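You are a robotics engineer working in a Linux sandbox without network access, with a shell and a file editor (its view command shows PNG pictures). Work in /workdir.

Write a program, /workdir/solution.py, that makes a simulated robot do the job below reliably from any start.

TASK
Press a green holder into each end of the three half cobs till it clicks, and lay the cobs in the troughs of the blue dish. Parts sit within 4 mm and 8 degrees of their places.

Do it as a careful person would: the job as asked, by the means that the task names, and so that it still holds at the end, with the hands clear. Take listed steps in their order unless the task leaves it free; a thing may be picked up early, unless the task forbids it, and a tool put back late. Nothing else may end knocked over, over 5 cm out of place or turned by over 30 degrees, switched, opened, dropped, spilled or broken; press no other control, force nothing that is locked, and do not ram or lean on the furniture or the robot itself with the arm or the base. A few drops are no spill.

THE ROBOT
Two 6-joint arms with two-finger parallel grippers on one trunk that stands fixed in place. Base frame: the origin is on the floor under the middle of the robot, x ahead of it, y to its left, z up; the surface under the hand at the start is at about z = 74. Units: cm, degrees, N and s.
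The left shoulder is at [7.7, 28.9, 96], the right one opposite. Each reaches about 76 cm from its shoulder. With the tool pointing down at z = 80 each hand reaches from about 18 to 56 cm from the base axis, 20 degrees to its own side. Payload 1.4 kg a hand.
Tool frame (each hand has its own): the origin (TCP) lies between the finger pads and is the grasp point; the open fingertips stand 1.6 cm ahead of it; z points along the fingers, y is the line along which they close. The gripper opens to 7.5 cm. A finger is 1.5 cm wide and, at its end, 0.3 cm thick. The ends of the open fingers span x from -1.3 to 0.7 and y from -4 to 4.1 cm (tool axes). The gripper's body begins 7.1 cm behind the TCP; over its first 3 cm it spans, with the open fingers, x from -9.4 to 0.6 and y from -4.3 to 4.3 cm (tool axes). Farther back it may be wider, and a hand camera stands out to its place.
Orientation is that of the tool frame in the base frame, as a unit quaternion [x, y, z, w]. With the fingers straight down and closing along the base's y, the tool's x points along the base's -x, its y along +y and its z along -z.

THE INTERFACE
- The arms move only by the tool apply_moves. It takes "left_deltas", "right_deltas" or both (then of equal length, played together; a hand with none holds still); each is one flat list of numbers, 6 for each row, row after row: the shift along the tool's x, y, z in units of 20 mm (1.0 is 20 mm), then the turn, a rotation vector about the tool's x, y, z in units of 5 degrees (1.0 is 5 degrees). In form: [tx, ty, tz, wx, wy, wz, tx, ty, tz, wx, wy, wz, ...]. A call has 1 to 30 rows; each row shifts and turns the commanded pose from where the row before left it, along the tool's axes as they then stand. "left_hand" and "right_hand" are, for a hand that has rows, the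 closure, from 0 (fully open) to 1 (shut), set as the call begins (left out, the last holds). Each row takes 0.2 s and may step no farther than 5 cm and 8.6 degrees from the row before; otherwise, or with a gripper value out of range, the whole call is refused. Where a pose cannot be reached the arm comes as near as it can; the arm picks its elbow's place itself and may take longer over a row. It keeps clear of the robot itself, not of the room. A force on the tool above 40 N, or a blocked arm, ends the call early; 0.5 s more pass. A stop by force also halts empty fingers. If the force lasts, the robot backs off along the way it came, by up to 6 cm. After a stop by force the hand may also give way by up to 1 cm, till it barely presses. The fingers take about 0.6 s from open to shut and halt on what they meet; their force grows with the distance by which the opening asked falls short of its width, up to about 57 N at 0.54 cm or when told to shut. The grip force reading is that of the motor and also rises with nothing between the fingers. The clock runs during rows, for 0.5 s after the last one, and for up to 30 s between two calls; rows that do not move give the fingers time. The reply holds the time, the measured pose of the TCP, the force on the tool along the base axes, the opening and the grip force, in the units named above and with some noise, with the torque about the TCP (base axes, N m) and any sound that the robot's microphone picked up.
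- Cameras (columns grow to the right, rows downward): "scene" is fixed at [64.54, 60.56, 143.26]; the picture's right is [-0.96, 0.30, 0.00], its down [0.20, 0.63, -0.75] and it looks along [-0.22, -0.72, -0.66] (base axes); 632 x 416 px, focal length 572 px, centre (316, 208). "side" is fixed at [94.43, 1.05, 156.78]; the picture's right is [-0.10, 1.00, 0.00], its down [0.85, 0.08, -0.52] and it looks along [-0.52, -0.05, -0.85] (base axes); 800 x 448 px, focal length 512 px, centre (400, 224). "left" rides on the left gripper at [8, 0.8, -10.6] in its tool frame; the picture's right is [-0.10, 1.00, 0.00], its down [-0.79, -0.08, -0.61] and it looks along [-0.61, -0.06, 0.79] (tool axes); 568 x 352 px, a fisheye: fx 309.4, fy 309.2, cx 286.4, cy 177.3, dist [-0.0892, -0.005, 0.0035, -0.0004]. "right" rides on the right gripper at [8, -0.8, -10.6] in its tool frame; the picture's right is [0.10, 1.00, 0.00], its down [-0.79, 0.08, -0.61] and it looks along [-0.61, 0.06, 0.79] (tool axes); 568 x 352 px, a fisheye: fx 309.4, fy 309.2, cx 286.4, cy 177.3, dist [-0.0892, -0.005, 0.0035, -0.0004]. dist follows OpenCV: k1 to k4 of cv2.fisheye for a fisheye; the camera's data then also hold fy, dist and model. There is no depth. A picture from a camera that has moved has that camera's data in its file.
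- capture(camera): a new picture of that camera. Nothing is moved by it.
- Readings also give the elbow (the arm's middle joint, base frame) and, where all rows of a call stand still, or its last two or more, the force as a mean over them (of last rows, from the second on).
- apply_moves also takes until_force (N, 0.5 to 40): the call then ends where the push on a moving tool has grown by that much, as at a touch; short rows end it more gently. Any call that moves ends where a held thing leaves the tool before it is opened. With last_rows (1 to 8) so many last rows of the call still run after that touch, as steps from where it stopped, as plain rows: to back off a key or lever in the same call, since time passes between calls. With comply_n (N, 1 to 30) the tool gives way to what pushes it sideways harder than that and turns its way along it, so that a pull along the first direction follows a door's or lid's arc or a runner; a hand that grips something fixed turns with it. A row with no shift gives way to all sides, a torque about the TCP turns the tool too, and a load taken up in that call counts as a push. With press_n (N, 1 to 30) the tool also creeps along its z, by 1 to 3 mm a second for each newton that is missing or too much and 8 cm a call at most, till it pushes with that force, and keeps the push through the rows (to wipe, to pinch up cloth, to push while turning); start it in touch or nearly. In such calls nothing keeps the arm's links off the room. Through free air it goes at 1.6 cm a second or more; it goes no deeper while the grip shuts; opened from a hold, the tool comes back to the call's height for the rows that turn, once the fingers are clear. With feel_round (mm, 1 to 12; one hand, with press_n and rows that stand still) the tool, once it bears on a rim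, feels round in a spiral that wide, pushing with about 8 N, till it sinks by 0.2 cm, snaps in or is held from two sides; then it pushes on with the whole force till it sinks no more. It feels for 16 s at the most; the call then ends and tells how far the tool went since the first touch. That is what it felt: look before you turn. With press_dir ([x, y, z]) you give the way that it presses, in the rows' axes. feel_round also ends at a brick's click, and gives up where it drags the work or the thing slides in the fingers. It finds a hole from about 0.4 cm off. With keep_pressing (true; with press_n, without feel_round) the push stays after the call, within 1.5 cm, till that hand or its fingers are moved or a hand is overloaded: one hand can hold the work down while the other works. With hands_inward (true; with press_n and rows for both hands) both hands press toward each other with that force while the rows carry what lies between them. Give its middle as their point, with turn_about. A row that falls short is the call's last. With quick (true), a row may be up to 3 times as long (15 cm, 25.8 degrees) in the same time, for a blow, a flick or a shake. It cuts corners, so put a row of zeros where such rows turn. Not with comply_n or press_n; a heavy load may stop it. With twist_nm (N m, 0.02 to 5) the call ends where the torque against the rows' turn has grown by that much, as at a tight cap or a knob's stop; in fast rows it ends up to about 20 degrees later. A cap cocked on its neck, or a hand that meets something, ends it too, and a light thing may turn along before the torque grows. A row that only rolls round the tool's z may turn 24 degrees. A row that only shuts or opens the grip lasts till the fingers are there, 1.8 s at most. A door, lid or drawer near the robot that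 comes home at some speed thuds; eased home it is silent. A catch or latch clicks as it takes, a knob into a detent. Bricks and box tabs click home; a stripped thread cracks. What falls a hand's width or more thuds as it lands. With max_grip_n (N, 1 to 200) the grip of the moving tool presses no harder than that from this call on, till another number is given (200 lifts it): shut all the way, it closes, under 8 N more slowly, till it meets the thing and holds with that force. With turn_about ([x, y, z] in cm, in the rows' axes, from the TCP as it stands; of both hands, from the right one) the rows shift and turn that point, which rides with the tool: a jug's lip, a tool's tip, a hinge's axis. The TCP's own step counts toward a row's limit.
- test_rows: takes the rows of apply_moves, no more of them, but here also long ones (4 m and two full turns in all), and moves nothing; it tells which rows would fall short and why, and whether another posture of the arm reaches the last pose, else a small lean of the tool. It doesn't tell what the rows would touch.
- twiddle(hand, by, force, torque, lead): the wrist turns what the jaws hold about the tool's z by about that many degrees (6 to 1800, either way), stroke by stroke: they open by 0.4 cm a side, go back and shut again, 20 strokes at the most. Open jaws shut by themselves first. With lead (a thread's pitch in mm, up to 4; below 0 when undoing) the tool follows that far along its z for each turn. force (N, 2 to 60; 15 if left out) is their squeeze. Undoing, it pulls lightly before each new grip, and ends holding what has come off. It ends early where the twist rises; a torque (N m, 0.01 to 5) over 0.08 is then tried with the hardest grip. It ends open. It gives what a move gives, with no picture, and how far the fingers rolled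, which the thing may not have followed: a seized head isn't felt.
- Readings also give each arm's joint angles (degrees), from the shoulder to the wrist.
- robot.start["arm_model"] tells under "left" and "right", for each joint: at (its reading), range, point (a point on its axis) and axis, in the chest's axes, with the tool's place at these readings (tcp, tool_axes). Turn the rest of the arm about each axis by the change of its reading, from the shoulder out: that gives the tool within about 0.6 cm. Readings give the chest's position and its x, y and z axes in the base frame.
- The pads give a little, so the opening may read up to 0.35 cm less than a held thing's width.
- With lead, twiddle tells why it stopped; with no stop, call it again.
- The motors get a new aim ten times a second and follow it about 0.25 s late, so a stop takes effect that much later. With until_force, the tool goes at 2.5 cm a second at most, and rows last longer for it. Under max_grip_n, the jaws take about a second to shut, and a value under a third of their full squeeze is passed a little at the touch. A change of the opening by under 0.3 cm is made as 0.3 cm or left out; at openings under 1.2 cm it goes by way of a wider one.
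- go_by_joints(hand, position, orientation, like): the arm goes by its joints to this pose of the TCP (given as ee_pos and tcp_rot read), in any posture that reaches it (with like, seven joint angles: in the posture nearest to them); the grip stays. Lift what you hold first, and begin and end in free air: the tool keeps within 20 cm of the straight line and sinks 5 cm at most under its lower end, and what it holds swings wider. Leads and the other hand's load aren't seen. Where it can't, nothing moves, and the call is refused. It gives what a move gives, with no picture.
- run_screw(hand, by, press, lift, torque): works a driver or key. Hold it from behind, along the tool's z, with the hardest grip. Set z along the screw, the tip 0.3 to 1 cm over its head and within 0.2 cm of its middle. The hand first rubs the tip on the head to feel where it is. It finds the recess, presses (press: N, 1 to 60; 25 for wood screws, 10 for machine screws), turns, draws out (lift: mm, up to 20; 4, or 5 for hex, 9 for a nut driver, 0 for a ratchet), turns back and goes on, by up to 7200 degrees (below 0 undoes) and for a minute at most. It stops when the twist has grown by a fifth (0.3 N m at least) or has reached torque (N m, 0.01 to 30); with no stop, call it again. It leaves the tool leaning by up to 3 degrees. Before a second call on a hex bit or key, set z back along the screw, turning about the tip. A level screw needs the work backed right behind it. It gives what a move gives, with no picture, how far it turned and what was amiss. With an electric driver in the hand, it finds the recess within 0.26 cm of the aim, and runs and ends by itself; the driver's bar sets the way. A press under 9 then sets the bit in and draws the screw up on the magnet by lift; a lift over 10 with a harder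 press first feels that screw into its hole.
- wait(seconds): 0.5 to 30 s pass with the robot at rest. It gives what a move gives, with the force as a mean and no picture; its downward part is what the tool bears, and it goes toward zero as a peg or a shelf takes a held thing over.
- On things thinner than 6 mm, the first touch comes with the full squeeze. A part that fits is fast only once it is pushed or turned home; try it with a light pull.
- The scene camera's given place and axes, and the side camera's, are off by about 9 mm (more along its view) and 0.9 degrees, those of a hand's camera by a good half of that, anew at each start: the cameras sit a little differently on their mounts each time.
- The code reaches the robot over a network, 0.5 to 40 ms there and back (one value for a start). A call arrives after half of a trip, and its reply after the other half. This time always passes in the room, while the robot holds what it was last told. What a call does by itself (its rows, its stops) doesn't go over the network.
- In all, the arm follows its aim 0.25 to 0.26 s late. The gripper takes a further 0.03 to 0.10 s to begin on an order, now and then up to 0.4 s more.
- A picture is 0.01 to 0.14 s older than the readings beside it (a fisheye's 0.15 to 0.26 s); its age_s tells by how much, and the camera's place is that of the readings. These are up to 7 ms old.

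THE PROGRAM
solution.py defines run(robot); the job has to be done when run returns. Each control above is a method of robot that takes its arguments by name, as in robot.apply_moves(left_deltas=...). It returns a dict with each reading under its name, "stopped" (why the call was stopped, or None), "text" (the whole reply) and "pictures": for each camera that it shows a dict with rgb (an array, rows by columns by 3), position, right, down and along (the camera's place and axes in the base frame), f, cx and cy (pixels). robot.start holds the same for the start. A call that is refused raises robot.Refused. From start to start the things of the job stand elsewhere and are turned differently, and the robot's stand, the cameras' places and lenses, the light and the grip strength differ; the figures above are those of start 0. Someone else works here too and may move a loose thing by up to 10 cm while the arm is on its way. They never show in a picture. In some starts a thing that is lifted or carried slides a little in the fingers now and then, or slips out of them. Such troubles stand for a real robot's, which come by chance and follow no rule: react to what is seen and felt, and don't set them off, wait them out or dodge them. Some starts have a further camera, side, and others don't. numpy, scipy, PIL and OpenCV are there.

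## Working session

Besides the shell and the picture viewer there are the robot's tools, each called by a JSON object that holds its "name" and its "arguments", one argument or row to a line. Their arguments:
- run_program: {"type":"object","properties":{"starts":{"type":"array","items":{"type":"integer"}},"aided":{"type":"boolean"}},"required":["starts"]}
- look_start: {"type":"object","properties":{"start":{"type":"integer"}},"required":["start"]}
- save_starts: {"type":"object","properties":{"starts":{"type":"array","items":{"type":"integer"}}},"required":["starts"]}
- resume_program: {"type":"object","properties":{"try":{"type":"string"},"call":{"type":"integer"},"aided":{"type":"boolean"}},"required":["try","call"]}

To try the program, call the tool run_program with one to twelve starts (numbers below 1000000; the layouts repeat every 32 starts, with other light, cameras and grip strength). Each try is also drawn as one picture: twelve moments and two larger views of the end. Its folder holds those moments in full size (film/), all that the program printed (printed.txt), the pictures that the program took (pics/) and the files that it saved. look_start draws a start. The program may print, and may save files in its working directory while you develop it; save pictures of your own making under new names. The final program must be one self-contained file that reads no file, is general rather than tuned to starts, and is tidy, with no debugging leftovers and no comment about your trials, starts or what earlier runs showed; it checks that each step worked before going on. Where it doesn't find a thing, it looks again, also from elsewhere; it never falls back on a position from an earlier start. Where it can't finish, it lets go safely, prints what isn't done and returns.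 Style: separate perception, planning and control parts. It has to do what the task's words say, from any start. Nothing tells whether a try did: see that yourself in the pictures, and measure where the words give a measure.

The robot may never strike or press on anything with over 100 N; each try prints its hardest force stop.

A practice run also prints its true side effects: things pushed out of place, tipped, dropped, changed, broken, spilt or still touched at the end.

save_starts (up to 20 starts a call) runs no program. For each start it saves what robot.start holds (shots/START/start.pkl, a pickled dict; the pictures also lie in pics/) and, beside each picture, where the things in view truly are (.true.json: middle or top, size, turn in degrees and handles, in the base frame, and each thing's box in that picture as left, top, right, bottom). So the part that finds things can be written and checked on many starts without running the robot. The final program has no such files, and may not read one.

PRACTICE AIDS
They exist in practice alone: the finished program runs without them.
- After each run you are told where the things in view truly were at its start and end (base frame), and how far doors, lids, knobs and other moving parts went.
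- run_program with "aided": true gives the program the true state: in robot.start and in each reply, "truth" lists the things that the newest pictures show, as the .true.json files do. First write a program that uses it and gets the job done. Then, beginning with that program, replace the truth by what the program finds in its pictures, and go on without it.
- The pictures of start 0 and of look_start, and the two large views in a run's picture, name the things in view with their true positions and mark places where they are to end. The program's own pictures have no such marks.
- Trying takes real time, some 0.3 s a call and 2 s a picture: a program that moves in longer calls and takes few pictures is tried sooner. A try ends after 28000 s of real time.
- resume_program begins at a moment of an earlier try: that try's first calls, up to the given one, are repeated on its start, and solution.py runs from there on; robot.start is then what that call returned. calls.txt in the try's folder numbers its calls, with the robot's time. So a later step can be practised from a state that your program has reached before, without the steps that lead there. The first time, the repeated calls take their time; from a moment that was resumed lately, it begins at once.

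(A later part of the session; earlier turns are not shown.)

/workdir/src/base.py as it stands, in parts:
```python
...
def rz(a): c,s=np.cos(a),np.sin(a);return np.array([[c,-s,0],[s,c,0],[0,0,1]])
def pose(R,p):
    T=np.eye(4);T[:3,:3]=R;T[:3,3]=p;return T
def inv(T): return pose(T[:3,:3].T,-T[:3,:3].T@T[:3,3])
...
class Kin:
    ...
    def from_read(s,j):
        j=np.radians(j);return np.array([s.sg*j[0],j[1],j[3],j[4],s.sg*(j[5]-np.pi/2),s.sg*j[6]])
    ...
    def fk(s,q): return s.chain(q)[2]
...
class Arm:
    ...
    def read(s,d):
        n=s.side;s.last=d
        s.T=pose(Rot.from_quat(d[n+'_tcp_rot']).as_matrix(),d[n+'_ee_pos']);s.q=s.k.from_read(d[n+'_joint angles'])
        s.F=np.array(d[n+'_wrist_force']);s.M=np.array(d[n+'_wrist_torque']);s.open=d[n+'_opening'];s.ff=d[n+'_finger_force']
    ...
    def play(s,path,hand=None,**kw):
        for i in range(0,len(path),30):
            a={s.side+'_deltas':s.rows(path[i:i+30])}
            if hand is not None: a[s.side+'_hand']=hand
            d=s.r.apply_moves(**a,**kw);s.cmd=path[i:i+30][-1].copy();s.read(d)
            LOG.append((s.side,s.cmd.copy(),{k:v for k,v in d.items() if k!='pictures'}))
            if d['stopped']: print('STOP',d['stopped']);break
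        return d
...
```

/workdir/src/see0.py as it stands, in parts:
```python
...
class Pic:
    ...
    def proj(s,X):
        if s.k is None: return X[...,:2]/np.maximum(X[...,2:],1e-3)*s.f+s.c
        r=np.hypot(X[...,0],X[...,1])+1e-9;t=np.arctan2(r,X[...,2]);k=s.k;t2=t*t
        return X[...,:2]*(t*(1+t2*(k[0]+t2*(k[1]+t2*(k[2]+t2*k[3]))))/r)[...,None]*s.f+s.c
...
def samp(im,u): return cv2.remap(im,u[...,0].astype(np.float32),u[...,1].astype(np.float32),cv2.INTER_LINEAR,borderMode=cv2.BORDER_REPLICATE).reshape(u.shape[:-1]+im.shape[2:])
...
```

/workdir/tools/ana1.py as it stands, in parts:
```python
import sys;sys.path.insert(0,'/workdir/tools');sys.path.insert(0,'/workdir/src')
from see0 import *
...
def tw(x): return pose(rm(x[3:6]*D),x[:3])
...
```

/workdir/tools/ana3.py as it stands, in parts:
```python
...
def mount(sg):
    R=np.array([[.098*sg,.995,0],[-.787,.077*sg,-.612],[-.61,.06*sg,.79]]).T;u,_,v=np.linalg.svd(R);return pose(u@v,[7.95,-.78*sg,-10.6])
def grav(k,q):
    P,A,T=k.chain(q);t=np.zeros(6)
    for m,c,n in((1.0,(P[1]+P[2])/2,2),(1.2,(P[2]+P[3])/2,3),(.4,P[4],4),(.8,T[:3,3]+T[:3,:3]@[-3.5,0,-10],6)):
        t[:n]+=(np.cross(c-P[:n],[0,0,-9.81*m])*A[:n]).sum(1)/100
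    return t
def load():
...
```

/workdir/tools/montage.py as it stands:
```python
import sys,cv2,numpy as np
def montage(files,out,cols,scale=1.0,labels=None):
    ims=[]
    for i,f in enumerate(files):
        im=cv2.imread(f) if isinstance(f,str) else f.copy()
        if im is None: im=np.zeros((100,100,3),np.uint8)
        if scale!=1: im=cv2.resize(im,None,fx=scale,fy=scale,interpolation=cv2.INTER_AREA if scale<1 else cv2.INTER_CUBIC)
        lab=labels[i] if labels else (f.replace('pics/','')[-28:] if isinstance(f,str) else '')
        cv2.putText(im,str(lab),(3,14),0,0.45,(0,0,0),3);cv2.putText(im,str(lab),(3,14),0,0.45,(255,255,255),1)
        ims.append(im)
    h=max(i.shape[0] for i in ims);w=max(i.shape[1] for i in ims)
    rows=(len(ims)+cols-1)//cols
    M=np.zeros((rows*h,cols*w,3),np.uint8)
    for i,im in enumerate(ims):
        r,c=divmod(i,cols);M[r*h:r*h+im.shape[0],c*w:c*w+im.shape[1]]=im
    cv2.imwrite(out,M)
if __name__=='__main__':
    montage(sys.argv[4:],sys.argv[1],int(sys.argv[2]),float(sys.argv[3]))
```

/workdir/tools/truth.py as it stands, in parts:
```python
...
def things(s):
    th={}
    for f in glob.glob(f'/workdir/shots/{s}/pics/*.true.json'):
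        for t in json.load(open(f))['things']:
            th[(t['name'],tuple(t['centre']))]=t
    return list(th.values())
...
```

{"name": "run_program", "arguments": {
  "starts": [7],
  "aided": true
}}

```text
start 7: the program ran to its end; ended at 209 s after 91 calls; force stops 1, the hardest at 42 N; side effects: none; picture: runs/012_start7/film.png
truly, at the start (base frame, cm): corn dish middle [53.3, -1.4, 75.0], turned -126.0 degrees; half corn cob middle [56.1, 24.7, 76.2], turned 39.0 degrees; half corn cob middle [37.3, 8.0, 76.2], turned -126.0 degrees; half corn cob middle [28.7, -4.8, 76.2], turned -94.0 degrees; corn holder middle [63.4, 14.4, 74.9], turned -93.0 degrees; corn holder middle [62.1, 7.0, 74.9], turned -60.0 degrees; corn holder middle [68.2, 9.8, 74.9], turned -133.0 degrees; corn holder middle [37.5, -10.9, 74.9], turned -13.0 degrees; corn holder middle [47.2, -14.5, 74.9], turned 1.0 degrees; corn holder middle [37.5, -22.7, 74.9], turned 78.0 degrees; crooked bamboo piece middle [19.6, -20.4, 75.0], turned -45.0 degrees; zigzag bamboo piece middle [27.8, -29.9, 75.0], turned -133.0 degrees; tee bamboo piece middle [17.0, -32.2, 75.0], turned -47.0 degrees; thick bamboo piece middle [25.1, -40.4, 75.0], turned 41.0 degrees; leaflet middle [66.3, -22.3, 87.3], turned -134.0 degrees
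truly, at the end (base frame, cm): corn dish middle [54.6, -2.3, 75.0], turned -127.0 degrees; half corn cob middle [56.1, 24.7, 76.3], turned 39.0 degrees; half corn cob middle [37.3, 8.0, 76.2], turned -126.0 degrees; half corn cob middle [28.7, -4.8, 76.2], turned -94.0 degrees; corn holder middle [63.4, 14.4, 74.9], turned -93.0 degrees; corn holder middle [62.1, 7.0, 74.9], turned -60.0 degrees; corn holder middle [68.2, 9.8, 74.9], turned -133.0 degrees; corn holder middle [37.5, -10.9, 74.9], turned -13.0 degrees; corn holder middle [47.2, -14.5, 74.9], turned 1.0 degrees; corn holder middle [37.5, -22.7, 74.9], turned 78.0 degrees; zigzag bamboo piece middle [27.8, -29.9, 75.0], turned -133.0 degrees; crooked bamboo piece middle [19.6, -20.4, 75.0], turned -45.0 degrees; tee bamboo piece middle [17.0, -32.2, 75.0], turned -47.0 degrees; thick bamboo piece middle [25.1, -40.4, 75.0], turned 41.0 degrees; leaflet middle [66.3, -22.3, 87.3], turned -134.0 degrees; iron frame middle [11.0, -47.7, 74.9], turned -135.0 degrees
 4 (left hand): the arm was blocked (hand on something outside); the commanded pose is now the measured one
22 dq [-0.8  10.43  4.85 30.81  1.38  1.25] dist 25.2 moved [ 1.44 -0.71  3.1 ] F [-0.6  1.   4.3]
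time: 144.7
left_ee_pos: [56.44, 12.29, 78.3]
left_tcp_rot: [0.709, 0.463, 0.307, 0.435]
left_wrist_force: [-0.6, 1.0, 4.3]
left_mean force: [1.88, -0.15, 25.78]
left_wrist_torque: [0.02, 0.12, 0.08]
left_opening: 0.0
left_finger_force: 38.9
left_joint angles: [25.0, 52.2, 0.0, 120.8, -57.3, 93.0, -
q5 [-5.74 55.04 91.15 16.39 50.72  3.35]
8 dq [-0.04  0.33  4.6  -7.51 -6.94  0.6 ] dist 3.5 moved [-1.27  0.07 -0.17] F [ 4.6  0.4 11.5]
16 dq [ -0.14   2.83   4.86  -5.51 -13.01   2.65] dist 7.0 moved [-1.38  0.09 -0.41] F [ 1.9 -1.5 19.5]
24 dq [ -0.04   5.32   5.11  -4.12 -18.48   4.3 ] dist 10.4 moved [-1.62  0.14 -0.73] F [ 2.8 -0.5 26.3]
32 dq [ -0.14   7.31   5.86  -3.02 -23.94   5.56] dist 13.4 moved [-1.88  0.36 -1.33] F [ 5.5 -2.3 32.2]
STOP stopped in row 4 (left hand): the arm was blocked (hand on something outside); the commanded pose is now the measured one
38 dq [ -0.04  10.81   6.23  -2.   -31.89   8.24] dist 18.1 moved [-1.7  -0.39  0.57] F [-1.9 -0.2  1.5]
time: 177.6
left_ee_pos: [46.3, 12.61, 76.07]
left_tcp_rot: [0.108, 0.881, -0.453, 0.081]
left_wrist_force: [-1.9, -0.2, 1.5]
left_mean force: [6.0, -2.46, 37.21]
left_wrist_torque: [-0.06, 0.02, 0.01]
left_opening: 0.0
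left_finger_force: 38.2
left_joint angles: [5.7, 55.6, 0.0, 90.4, 21.7, 36.2, -2
vert [-18.43  60.88  63.78  40.34   0.15   0.55]
8 dq [ 0.87  2.48  2.37 -1.18  4.04 -0.35] dist 3.6 moved [-0.38  0.57  0.1 ] F [-0.4 -0.9 14.7]
16 dq [ 0.77  5.09  3.85 -0.1   3.64 -0.25] dist 7.1 moved [-0.46  0.6  -0.11] F [-1.1 -1.8 22.6]
24 dq [ 0.77  7.4   5.04  1.08  3.54 -0.25] dist 10.2 moved [-0.76  0.7  -0.59] F [-0.6 -2.5 28.4]
32 dq [ 0.67  9.4   6.92  1.86  3.44 -0.05] dist 13.2 moved [-0.98  0.78 -1.13] F [-1.8 -3.6 33.9]
STOP stopped in row 2 (left hand): the force on the tool passed its limit at 42 N (the readings are from after the stop); the commanded pose is now the measured one
38 dq [ 0.67 13.61  7.14  3.07  3.64 -0.35] dist 17.2 moved [-0.53  0.75  0.27] F [-8.   2.9  2.5]
time: 206.8
left_ee_pos: [53.47, 14.75, 75.77]
left_tcp_rot: [0.169, 0.978, 0.012, 0.119]
left_wrist_force: [-8.0, 2.9, 2.5]
left_wrist_torque: [0.0, -0.09, 0.0]
left_opening: 0.0
left_finger_force: 0.0
left_joint angles: [19.1, 60.6, 0.0, 63.7, 42.4, 93.5, -0.9]
left_elbow: [29.59, 21.78, 109.01]
r
```

```bash
cd /workdir; cat > tools/fing.py <<'E'
from ana3 import *
caps=pickle.load(open('runs/012_start7/caps.pkl','rb'))
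def true(k,q,off,bt,br):
    T=k.fk(q+(np.array(off)+grav(k,q)*[0,.05,-.05,.6,1,.5])*D);B=pose(np.eye(3),k.o);return B@tw(np.r_[bt,br])@inv(B)@T
kL,kR=Kin('left'),Kin('right');ims=[]
def hull(im,f,V,col):
    u=f(V);cv2.polylines(im,[(cv2.convexHull(u.astype(np.float32))*8).astype(np.int32)],True,col,1,cv2.LINE_AA,3)
exec(open('/tmp/fm.py').read())
for last,c in caps:
    p=Pic(c['pictures']['left']);C=true(kL,kL.from_read(last['left_joint angles']),[-.27,.4,.3,2.54,-.22,2.47],[1.13,-.12,-.29],[.31,-1,-.03])@pose(np.eye(3),[-.29,-.04,.21])@mount(-1)@tw(np.r_[0,0,0,-.07,.12,.12])
    T=true(kR,kR.from_read(last['right_joint angles']),[-.55,.55,.2,-.13,-2.29,-.07],[.09,-.3,-.13],[.12,-.95,-.06]);A=inv(C)@T;w=last['right_opening']
    # orthorectify onto the plane through the tcp facing the camera
    v=A[:3,:3].T@(A[:3,3]+A[:3,:3]@[-1,0,-2.5]);v/=np.linalg.norm(v);ez=np.array([0,0,1.]) if abs(v[2])<.9 else np.array([1.,0,0]);ey=ez-v*(ez@v);ey/=np.linalg.norm(ey);ex=np.cross(ey,v)
    S=26;a,b=np.meshgrid(np.arange(500)/S-9.6,np.arange(440)/S-11);o=np.array([-2.5,0,0]);X=o+a[...,None]*ex+b[...,None]*ey
    im=samp((255*(p.d['rgb'][...,::-1]/255.)**.5).astype(np.uint8),p.proj(X@A[:3,:3].T+A[:3,3]));cam=inv(A)[:3,3]
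    def f(V):
        d=V-cam;Y=cam+d*(((o-cam)@v)/(d@v))[:,None]-o;return np.c_[Y@ex+9.6,Y@ey+11]*S
    for s in(1,-1):
        for F in FINGER: hull(im,f,(F+[0,w/2,0])*[1,s,1],(0,255,0))
    for B in BODY: hull(im,f,B,(0,200,255))
    ims.append(im)
montage(ims,'out/a.png',3)
E
cat > /tmp/fm.py <<'E'
def bx(x,y,z): return np.array([[a,b,c] for a in x for b in y for c in z],float)
FINGER=[np.r_[bx((-.3,.7),(0,.3),(1.6,)),bx((-1.3,.7),(0,.5),(.3,)),bx((-9.4,.6),(0,2.6),(-6.5,))]]
BODY=[bx((-9.4,.6),(-4.3,4.3),(-7.1,-10.1))]
E
timeout 100 python3 tools/fing.py
```

```text
(no output)
```

View /workdir/out/a.png

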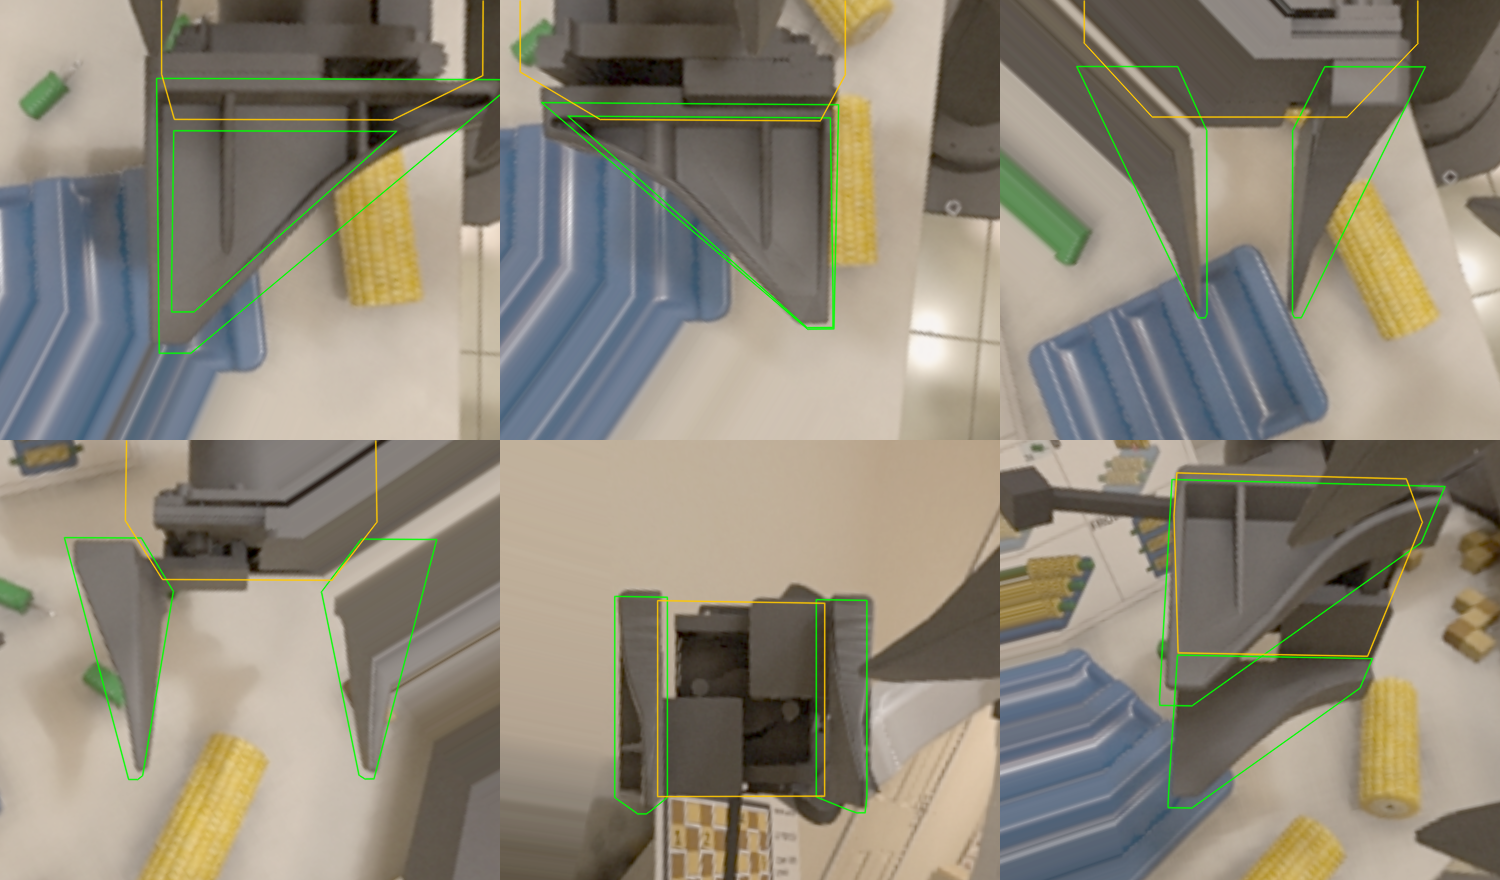

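```bash
cd /workdir; cat > /tmp/lf.py <<'E'
import sys;sys.path.insert(0,'/workdir/tools')
from ana1 import *
from truth import things
rowsx=[];im=np.full((900,1500,3),255,np.uint8)
for s in range(32):
    tr=things(s);d=[t for t in tr if t['name']=='corn dish'][0];T=pose(rz(d['yaw']*D),d['centre']);Ti=inv(T)
    for t in tr:
        if t['name']=='leaflet' and np.linalg.norm(np.subtract(t['centre'],d['centre'])[:2])<35:
            c=Ti@np.r_[t['centre'],1];rowsx.append((s,c[0],c[1]-t['size'][1]/2,t['yaw']-d['yaw'],*t['size']))
    f=lambda X:(np.c_[750+X[:,0]*12,600-X[:,1]*12]).astype(np.int32)
    for t in tr:
        sz=np.array(t['size'][::-1] if t['name']=='corn holder' else t['size']);C=np.array([[-1,-1,0],[1,-1,0],[1,1,0],[-1,1,0]])*sz/2@rz(t['yaw']*D).T+t['centre'];C=(C-T[:3,3])@T[:3,:3]
        col={'corn dish':(255,0,0),'half corn cob':(0,200,230),'corn holder':(0,150,0),'leaflet':(0,0,255)}.get(t['name'],(120,120,120));cv2.polylines(im,[f(C)],True,col,1)
    for o in((6,30,74),(6,-30,74)): cv2.circle(im,tuple(f(((np.array(o)-T[:3,3])@T[:3,:3])[None])[0]),4,(0,0,0) if o[1]>0 else (255,0,255),-1)
r=np.array(rowsx);print(len(r));print(r.min(0),r.max(0));print(r[:,2].round(1),r[:,3],r[:,1].round(1))
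cv2.imwrite('/workdir/out/a.png',cv2.resize(im,None,fx=.8,fy=.8,interpolation=cv2.INTER_AREA))
E
python3 /tmp/lf.py
```

```text
17
[ 0.   -4.39 12.46 -8.   42.   19.3  26.5 ] [30.    9.27 15.05 10.   42.   19.3  26.5 ]
[14.8 13.  12.7 13.6 13.2 13.2 12.5 13.9 12.5 12.9 12.7 13.2 14.2 13.6 12.5 13.  15. ] [ 1.  0. -2. -1. -7. -8.  0. -4. -2. -1. -1. 10. -3. -1.  2.  3. -2.] [ 2.8 -2.3  0.5  3.8  5.   9.3  1.2  5.2  1.   2.5 -1.5 -4.4 -3.4  1.9 -0.8  1.3 -0.1]
```

View /workdir/out/a.png

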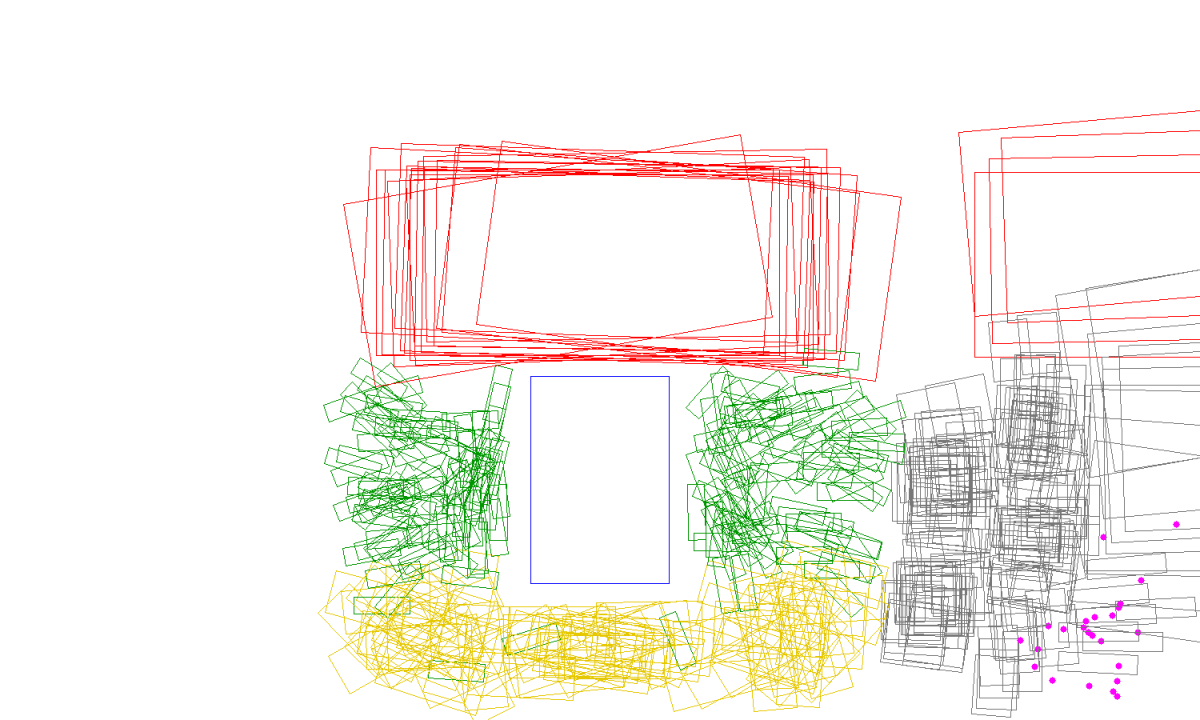

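```bash
mkdir -p /workdir/parts; cd /workdir/parts; cat > p1_model.py <<'E'
"""Press a holder into each end of three half cobs and lay the cobs in the troughs of the dish.

One hand holds a cob while the other presses the holders in.  Every picture refines the places
of the things together with the true geometry of the arms, so that both hands work in one frame.
The parts are: models, perception, planning and control.  Units: cm, radians, N.
"""
import itertools
from dataclasses import dataclass

import cv2
import numpy as np
from scipy.spatial import ConvexHull
from scipy.spatial.transform import Rotation

DEG = np.pi / 180
X, Y, Z = 0, 1, 2


class Trouble(Exception):
    """A step did not work out; the job looks again and goes on from what it finds."""


# ======================================================================================
# Models: geometry, the things of the job and the robot
# ======================================================================================

def rot(axis, angle):
    """Pose(s) that turn about a coordinate axis."""
    angle = np.asarray(angle, float)
    out = np.broadcast_to(np.eye(4), angle.shape + (4, 4)).copy()
    i, j = (axis + 1) % 3, (axis + 2) % 3
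    out[..., i, i] = out[..., j, j] = np.cos(angle)
    out[..., j, i] = np.sin(angle)
    out[..., i, j] = -np.sin(angle)
    return out


def shift(x=0.0, y=0.0, z=0.0):
    """Pose(s) that only translate."""
    offset = np.stack(np.broadcast_arrays(x, y, z), -1)
    out = np.broadcast_to(np.eye(4), offset.shape[:-1] + (4, 4)).copy()
    out[..., :3, 3] = offset
    return out


def inverse(pose):
    out = pose.copy()
    out[..., :3, :3] = np.swapaxes(pose[..., :3, :3], -1, -2)
    out[..., :3, 3:] = -out[..., :3, :3] @ pose[..., :3, 3:]
    return out


def transform(pose, points):
    """Points (n, 3), or balls (n, 4) with their radius last, carried by pose(s)."""
    moved = points[..., :3] @ np.swapaxes(pose[..., :3, :3], -1, -2) + pose[..., None, :3, 3]
    rest = np.broadcast_to(points[..., 3:], moved.shape[:-1] + (points.shape[-1] - 3,))
    return np.concatenate([moved, rest], -1)


def from_step(step):
    """The pose given by a translation and a rotation vector."""
    out = shift(*step[:3])
    out[:3, :3] = Rotation.from_rotvec(step[3:]).as_matrix()
    return out


def to_step(pose):
    return np.r_[pose[:3, 3], Rotation.from_matrix(pose[:3, :3]).as_rotvec()]


def adjoint(pose):
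    """Maps a small step in a pose's own axes to a twist in the base frame."""
    turn = pose[:3, :3]
    return np.block([[turn, np.cross(pose[:3, 3], turn.T).T], [np.zeros((3, 3)), turn]])


def unit(vector):
    return vector / (np.linalg.norm(vector, axis=-1, keepdims=True) + 1e-12)


def heading(pose):
    return np.arctan2(pose[..., 1, 0], pose[..., 0, 0])


def grid(*axes):
    """All combinations of the given values, one to a row."""
    return np.array(list(itertools.product(*axes)), float)


FACES = unit(np.array([d for d in grid(*[(-1, 0, 1)] * 3) if d.any()] + [(0, 1, .2), (0, -1, .2)]))
FAR = 4.0


class Solid:
    """A convex body round some balls (x, y, z, radius), bounded by planes of fixed directions."""

    def __init__(self, balls):
        self.balls = np.array(balls, float)
        centres, radii = self.balls[:, :3], self.balls[:, 3:]
        self.bounds = (centres @ FACES.T + radii).max(0)
        self.low, self.high = (centres - radii).min(0), (centres + radii).max(0)


def box(xs, ys, zs):
    return Solid(grid(xs, ys, zs, [0]))


def clearance(balls, bodies):
    """Least gap (up to FAR) of each set of balls (..., n, 4) from some (solid, pose) pairs."""
    flat = balls.reshape(-1, 4)
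    gaps = np.full(len(flat), FAR)
    for solid, pose in bodies:
        local = (flat[:, :3] - pose[:3, 3]) @ pose[:3, :3]
        out = np.maximum(local - solid.high, solid.low - local)
        near = np.flatnonzero(np.maximum(np.maximum(out[:, 0], out[:, 1]), out[:, 2]) - flat[:, 3] < gaps)
        exact = (local[near] @ FACES.T - solid.bounds).max(1) - flat[near, 3]
        gaps[near] = np.minimum(gaps[near], exact)
    return gaps.reshape(balls.shape[:-1]).min(-1)


def hidden(eye, points, bodies, margin):
    """Which points lie behind one of the bodies, grown by a margin, as seen from the eye."""
    covered = np.zeros(len(points), bool)
    rays = points - eye
    aims = unit(rays)
    for solid, pose in bodies:
        centre = pose[:3, :3] @ (solid.low + solid.high) / 2 + pose[:3, 3] - eye
        size = np.linalg.norm(solid.high - solid.low) / 2 + 2 * margin
        near = np.flatnonzero(centre @ centre - np.maximum(aims @ centre, 0) ** 2 < size ** 2)
        normals = FACES @ pose[:3, :3].T
        room = solid.bounds + margin - normals @ (eye - pose[:3, 3])
        if near.size and room.min() < 0:
            rate = rays[near] @ normals.T + 1e-12
            enter = np.where(rate < 0, room / rate, 0).max(1)
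            leave = np.where(rate > 0, room / rate, 1).min(1)
            covered[near] |= enter < np.minimum(leave, 1)
    return covered


def lathe(profile, sides, squareness=2):
    """Points on a round or rounded-square bar along x, from (x, radius) pairs."""
    angle = np.arange(sides) * 2 * np.pi / sides
    section = np.c_[np.cos(angle), np.sin(angle)]
    section /= np.linalg.norm(section, squareness, axis=1, keepdims=True)
    return np.concatenate([np.c_[np.full(sides, x), radius * section] for x, radius in profile])


def slab(profile, half_size, corner):
    """Points on a plate with round corners, from (z, inset) pairs."""
    angle = np.radians(grid((0, 90, 180, 270), np.linspace(1, 89, 5)).sum(1))
    way = np.c_[np.cos(angle), np.sin(angle)]
    return np.concatenate([np.c_[np.sign(way) * (np.array(half_size) - corner) + way * (corner - inset),
                                 np.full(len(way), z)] for z, inset in profile])


@dataclass
class Kind:
    """A sort of thing.  Its frame lies in the middle of its coloured body, x along its axis."""
    name: str
    count: int
    half_size: tuple
    outline: np.ndarray
    solids: list


TABLE = 74.0
PIN_TIP = 4.0
COLLAR = 1.75
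COB = Kind('cob', 3, (5.5, 2.25, 2.25),
           lathe([(-5.43, 2.14), (-5.2, 2.21), (5.2, 2.21), (5.43, 2.14)], 32),
           [Solid([(x, 0, 0, 2.25) for x in (-3.2, -1.1, 1.1, 3.2)]
                  + [(*point, .5) for point in lathe([(-5, 1.75), (5, 1.75)], 8)])])
HOLDER = Kind('holder', 6, (1.75, .9, .9),
              np.r_[lathe([(-1.65, .62), (-1.4, .79), (1.1, .79)], 24, 4), lathe([(1.73, .85)], 24)],
              [Solid(grid((-1.3, 0, 1.25), (-.4, .4), (-.4, .4), [.5])),
               Solid([(x, 0, 0, .2) for x in (2.2, 3, PIN_TIP - .2)])])
DISH = Kind('dish', 1, (7.2, 10.8, 1.05),
            slab([(-.7, .38), (0, .12), (.7, .07), (1.05, .39)], (7.2, 10.77), 1.42),
            [box((-7.2, 7.2), (-10.8, 10.8), (-1.05, 1.05))])
SEATED = COB.half_size[X] + COLLAR
TROUGH_PITCH = 6.9
TROUGHS = [shift(0, k * TROUGH_PITCH, 1.85) for k in (-1, 0, 1)]


def socket(end):
    """Pose, in a cob's frame, of a holder that is seated in the end -1 or +1."""
    return rot(Z, np.pi * (end > 0)) @ shift(-SEATED)


FULL_OPENING = 7.5
TIP = np.array([.13, 0, 1.55])
FINGER_ROWS = [(1.4, -.2, .47, .15, 2), (.6, -.9, .4, .22, 3), (-.4, -1.8, .3, .32, 3), (-1.8, -3, .17, .45, 4),
               (-3.5, -4.4, 0, .62, 4), (-5.1, -5.8, -.3, .9, 4), (-6.7, -8.2, -.6, 1.2, 4)]


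def finger(side, rows):
    """A stretch of a shut finger, from rows of balls (z, first x, last x, radius, count)."""
    return Solid([(x, side * r, z, r) for z, first, last, r, n in rows for x in np.linspace(first, last, n)])


FINGERS = [(side, finger(side, rows)) for side in (-1, 1) for rows in (FINGER_ROWS[:5], FINGER_ROWS[4:])]
TORSO = [(box((-6, 18), (-44, 44), (81, 86)), np.eye(4)), (box((-8, 8), (-10, 10), (0, 160)), np.eye(4))]

UPPER_ARM, FOREARM, WRIST_LINK, TOOL = 26.4, np.array([-6, 0, 24.5]), 7.4, np.array([4.4, 0, 16.63])
ELBOW_STRAIGHT = np.arctan2(-FOREARM[X], FOREARM[Z])
JOINT_AXES = (Z, Y, Y, Y, X, Z)
JOINT_OFFSETS = [shift(), shift(2), shift(z=UPPER_ARM), shift(*FOREARM), shift(z=WRIST_LINK), shift()]
JOINT_LOW = np.array([-140 * DEG, -88 * DEG, ELBOW_STRAIGHT + 8 * DEG, -88 * DEG, -88 * DEG, -118 * DEG])
JOINT_HIGH = np.radians([140, 118, 170, 88, 88, 118])
STIFFNESS = np.array([80, 80, 80, 10, 10, 10]) * 100.0      # servos, N cm per radian
FLEX_SHARE = .12                                            # what the links add to a servo's give, unread
WEIGHTS = [(1, (0, 0, 13.2), 9.8), (2, (-3, 0, 12.2), 11.8), (4, (0, 0, 0), 3.9), (6, (-3.5, 0, -10), 7.8)]
SAG = np.radians([0, .05, -.04, .6, .95, .5]) / 100         # unread bend per N cm of the arm's own weight


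def link_frames(root, joints):
    """The frames that follow each joint, and last the tool's."""
    frames = [root]
    for k, (offset, axis) in enumerate(zip(JOINT_OFFSETS, JOINT_AXES)):
        frames.append(frames[-1] @ offset @ rot(axis, joints[..., k]))
    return frames[1:] + [frames[-1] @ shift(*TOOL)]


def joint_twists(frames):
    """Base-frame twist (..., 6, joint) that turning each joint gives to what lies beyond it."""
    axes = np.stack([frame[..., :3, axis] for frame, axis in zip(frames, JOINT_AXES)], -1)
    points = np.stack([frame[..., :3, 3] for frame in frames[:6]], -1)
    return np.concatenate([np.cross(points, axes, axis=-2), axes], -2)


def joint_torques(frames, point, force):
    """Torques about the joints of a force at a point of the hand."""
    wrench = np.concatenate(np.broadcast_arrays(force, np.cross(point, force)), -1)
    return (wrench[..., None] * joint_twists(frames)).sum(-2)


def solve_joints(root, tool):
    """Joint angles for tool pose(s).  Out of reach, the elbow comes out beyond its range."""
    local = inverse(root) @ tool
    wrist = local[..., :3, 3] - local[..., :3, :3] @ TOOL
    azimuth = np.arctan2(wrist[..., Y], wrist[..., X])
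    turn = rot(Z, -azimuth) @ local
    pitch = np.arctan2(turn[..., 0, 2], turn[..., 2, 2]) % (2 * np.pi)
    out = np.hypot(wrist[..., X], wrist[..., Y]) - JOINT_OFFSETS[1][X, 3] - WRIST_LINK * np.sin(pitch)
    up = wrist[..., Z] - WRIST_LINK * np.cos(pitch)
    forearm = np.linalg.norm(FOREARM)
    cosine = (out ** 2 + up ** 2 - UPPER_ARM ** 2 - forearm ** 2) / (2 * UPPER_ARM * forearm)
    bend = np.where(cosine <= 1, np.arccos(np.clip(cosine, -1, 1)), -np.sqrt(np.abs(cosine - 1)))
    shoulder = np.arctan2(out, up) - np.arctan2(forearm * np.sin(bend), UPPER_ARM + forearm * np.cos(bend))
    elbow = bend + ELBOW_STRAIGHT
    return np.stack([azimuth, shoulder, elbow, pitch - shoulder - elbow, -np.arcsin(np.clip(turn[..., 1, 2], -1, 1)),
                     np.arctan2(turn[..., 1, 0], turn[..., 1, 1])], -1)


class Unknown:
    """Six numbers that the pictures refine: a pose, or one angle for each joint."""

    def __init__(self, value, slot):
        self.value = value
        self.slot = slice(6 * slot, 6 * slot + 6)

    def changed(self, step):
        return self.value + step if self.value.ndim == 1 else self.value @ from_step(step)


class Arm:
    """What is known of one arm.  'Joints' are true angles, 'readings' those that its motors report."""

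    def __init__(self, name, root, zero, play):
        self.name = name
        self.side = 1 if name == 'left' else -1
        self.nominal_root = shift(6, 30 * self.side, 96)
        self.root, self.zero, self.play = root, zero, play
        self.readings = np.zeros(6)
        self.opening = FULL_OPENING
        self.load = None
        self.links = [
            (1, Solid([(0, 0, z, 4.5) for z in np.linspace(0, UPPER_ARM, 5)])),
            (2, Solid([(-6, 0, z, 4.3) for z in np.linspace(0, FOREARM[Z], 5)])),
            (3, Solid([(0, 0, 0, 4.2), (-6.2, 0, WRIST_LINK, 4)])),
            (6, Solid([(-4.4, 0, z, 3.5) for z in (-11.5, -14, -17)] + [(-8, 0, -11.5, 1.8)])),
            (6, Solid(grid((-7.9, -4.4, -.9), (-2.8, 0, 2.8), [-8.6], [1.7]))),
            (6, Solid([(x, .085 * x * self.side, -11.2, .9) for x in (1, 2.7, 4.4, 6.1)])),
            (6, Solid([(8.7, .85 * self.side, -11.5, 1.9)]))]

    def error(self, angles):
        """True less read joint angles in a posture."""
        frames = link_frames(self.nominal_root, angles)
        torque = sum(joint_torques(frames, transform(frames[k], np.array([at]))[0], np.array([0, 0, -weight]))
                     * (np.arange(6) <= k) for k, at, weight in WEIGHTS)
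        return self.zero.value + self.play.value + SAG * torque

    def joints(self):
        return self.readings + self.error(self.readings)

    def frames(self, joints=None):
        return link_frames(self.root.value, self.joints() if joints is None else joints)

    def tool(self, joints=None):
        return self.frames(joints)[-1]

    def solve(self, tool):
        return solve_joints(self.root.value, tool)

    def slack(self, joints):
        """How far the tightest joint is from the end of its range."""
        angles = joints - self.zero.value
        return np.minimum(angles - JOINT_LOW, JOINT_HIGH - angles).min(-1)

    def bodies(self, joints=None, opening=None):
        """The arm and its fingers as (solid, pose) pairs."""
        frames = self.frames(joints)
        half = np.asarray(self.opening if opening is None else opening) / 2
        return ([(solid, frames[k]) for k, solid in self.links]
                + [(solid, frames[-1] @ shift(y=side * half)) for side, solid in FINGERS])


class Thing:
    """A dish, cob or holder; its pose is in the base frame, or in the tool frame of the arm that holds it."""

    def __init__(self, kind, pose):
        self.kind, self.pose = kind, pose
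        self.arm = None
        self.holders = {}       # of a cob: end -> pose of the holder that sits in it
        self.pin_votes = 0.0    # of a holder: evidence that the pin lies along +x
        self.misses = 0         # pictures in a row that did not show it in its place
        self.match = 0.0        # share of its outline that the last picture confirmed

    def place(self):
        return self.pose.value if self.arm is None else self.arm.tool() @ self.pose.value

    def parts(self):
        return [(self.kind, np.eye(4))] + [(HOLDER, local) for local in self.holders.values()]

    def bodies(self, place=None):
        place = self.place() if place is None else place
        return [(solid, place @ local) for kind, local in self.parts() for solid in kind.solids]


def balls_of(bodies):
    """The balls (..., n, 4) of (solid, pose) pairs whose poses may be stacked alike."""
    return np.concatenate([transform(pose, solid.balls) for solid, pose in bodies], -2)


E
cat > /tmp/t1.py <<'E'
exec(open('/workdir/parts/p1_model.py').read())
import time
a=Arm('left',Unknown(shift(6,30,96),0),Unknown(np.zeros(6),1),Unknown(np.zeros(6),2))
q=np.radians([-33.2,19.4,86.5,74.1,.3,-33]);T=a.tool(q);print(T[:3,3],a.solve(T)/DEG,a.error(q)/DEG)
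Q=q+np.random.randn(1000,6)*.3;t=time.time();B=balls_of(a.bodies(Q));print(B.shape,time.time()-t);g=clearance(B,a.bodies()*3);print(time.time()-t)
E
python3 /tmp/t1.py
```

```text
[31.65535676 10.24368085 95.94230065] [-33.2  19.4  86.5  74.1   0.3 -33. ] [ 0.00000000e+00  3.43109591e-01 -1.74871221e-01 -3.53248043e-02
 -3.88938194e-02  1.54132831e-04]
(1000, 86, 4) 0.0049288272857666016
0.10566306114196777
```

```bash
cd /workdir/parts; python3 - <<'E'
s=open('p1_model.py').read()
s=s.replace("""TORSO = [(box((-6, 18), (-44, 44), (81, 86)), np.eye(4)), (box((-8, 8), (-10, 10), (0, 160)), np.eye(4))]""",
"""TORSO = [(box(*sides), np.eye(4)) for sides in (((-6, 18), (-44, 44), (81, 86)), ((-8, 8), (-10, 10), (0, 160)),
                                                ((0, 12), (25, 35), (86, 99)), ((0, 12), (-35, -25), (86, 99)))]""")
s=s.replace("np.linspace(0, UPPER_ARM, 5)","np.linspace(14, UPPER_ARM, 3)")
open('p1_model.py','w').write(s)
E
cat > /tmp/t1.py <<'E'
exec(open('/workdir/parts/p1_model.py').read())
np.set_printoptions(precision=1,suppress=True,linewidth=200)
def grip(side,slant,along,depth):
    nx,nz=-side*np.sin(slant),np.cos(slant);e=(depth-.485*abs(nx))/(.5*nx+nz)
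    return shift(along)@rot(Y,-slant)@rot(Z,np.pi*(side>0))@rot(Y,np.pi)@shift(*(e*np.array([.5,0,1])-TIP))
mk=lambda n,s:Arm(n,Unknown(shift(6,30*s,96),0),Unknown(np.zeros(6),1),Unknown(np.zeros(6),2))
L,R=mk('left',1),mk('right',-1)
def hand(a,T,w): return [(s,T) for k,s in a.links if k==6]+[(s,T@shift(y=sd*w/2)) for sd,s in FINGERS]
leans=(-30,-20,-10,0,10,20,30,40)
for side,sl in((-1,10),(-1,20),(-1,30),(-1,40),(1,-10),(1,0),(1,15),(1,30)):
    Gh=grip(side,sl*DEG,-.3,.65);o=[]
    for end in(1,-1):
        for lean in leans:
            Gc=grip(-1,lean*DEG,0,.9);g=[]
            for rel in(90,-90):
                H=hand(L,socket(end)@rot(X,rel*DEG)@Gh,1.8);g.append(clearance(balls_of(H),hand(R,Gc,4.5)))
            o.append(max(g))
    print(side,sl,'cob gap %.2f'%clearance(balls_of(H),[(COB.solids[0],np.eye(4))]),np.array(o[:8]),np.array(o[8:]))
E
python3 /tmp/t1.py
```

```text
-1 10 cob gap 0.34 [-1.1 -0.4  0.7  1.7  2.2  2.7  3.2  3.5] [3.2 3.3 3.2 3.1 2.9 2.6 2.3 1.7]
-1 20 cob gap 0.64 [-1.2 -0.4  0.8  1.7  2.9  3.7  4.   4. ] [4.  4.  4.  4.  4.  3.5 2.8 2.2]
-1 30 cob gap 1.01 [-1.1 -0.1  1.   1.8  3.   4.   4.   4. ] [4.  4.  4.  4.  4.  4.  3.7 2.9]
-1 40 cob gap 1.42 [-1.1  0.1  1.   2.1  3.2  4.   4.   4. ] [4.  4.  4.  4.  4.  4.  4.  3.5]
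1 -10 cob gap 0.99 [-1.1 -0.2  0.7  1.7  2.7  4.   4.   4. ] [4.  4.  4.  4.  4.  4.  3.5 2.7]
1 0 cob gap 1.23 [-0.9 -0.1  0.8  1.9  3.   4.   4.   4. ] [4.  4.  4.  4.  4.  4.  4.  3.3]
1 15 cob gap 1.15 [-1.   0.2  1.4  2.6  3.7  4.   4.   4. ] [4.  4.  4.  4.  4.  4.  3.7 2.5]
1 30 cob gap 1.06 [-1.1  0.5  1.8  3.1  4.   4.   4.   4. ] [4.  4.  4.  4.  4.  4.  2.7 0.8]
```

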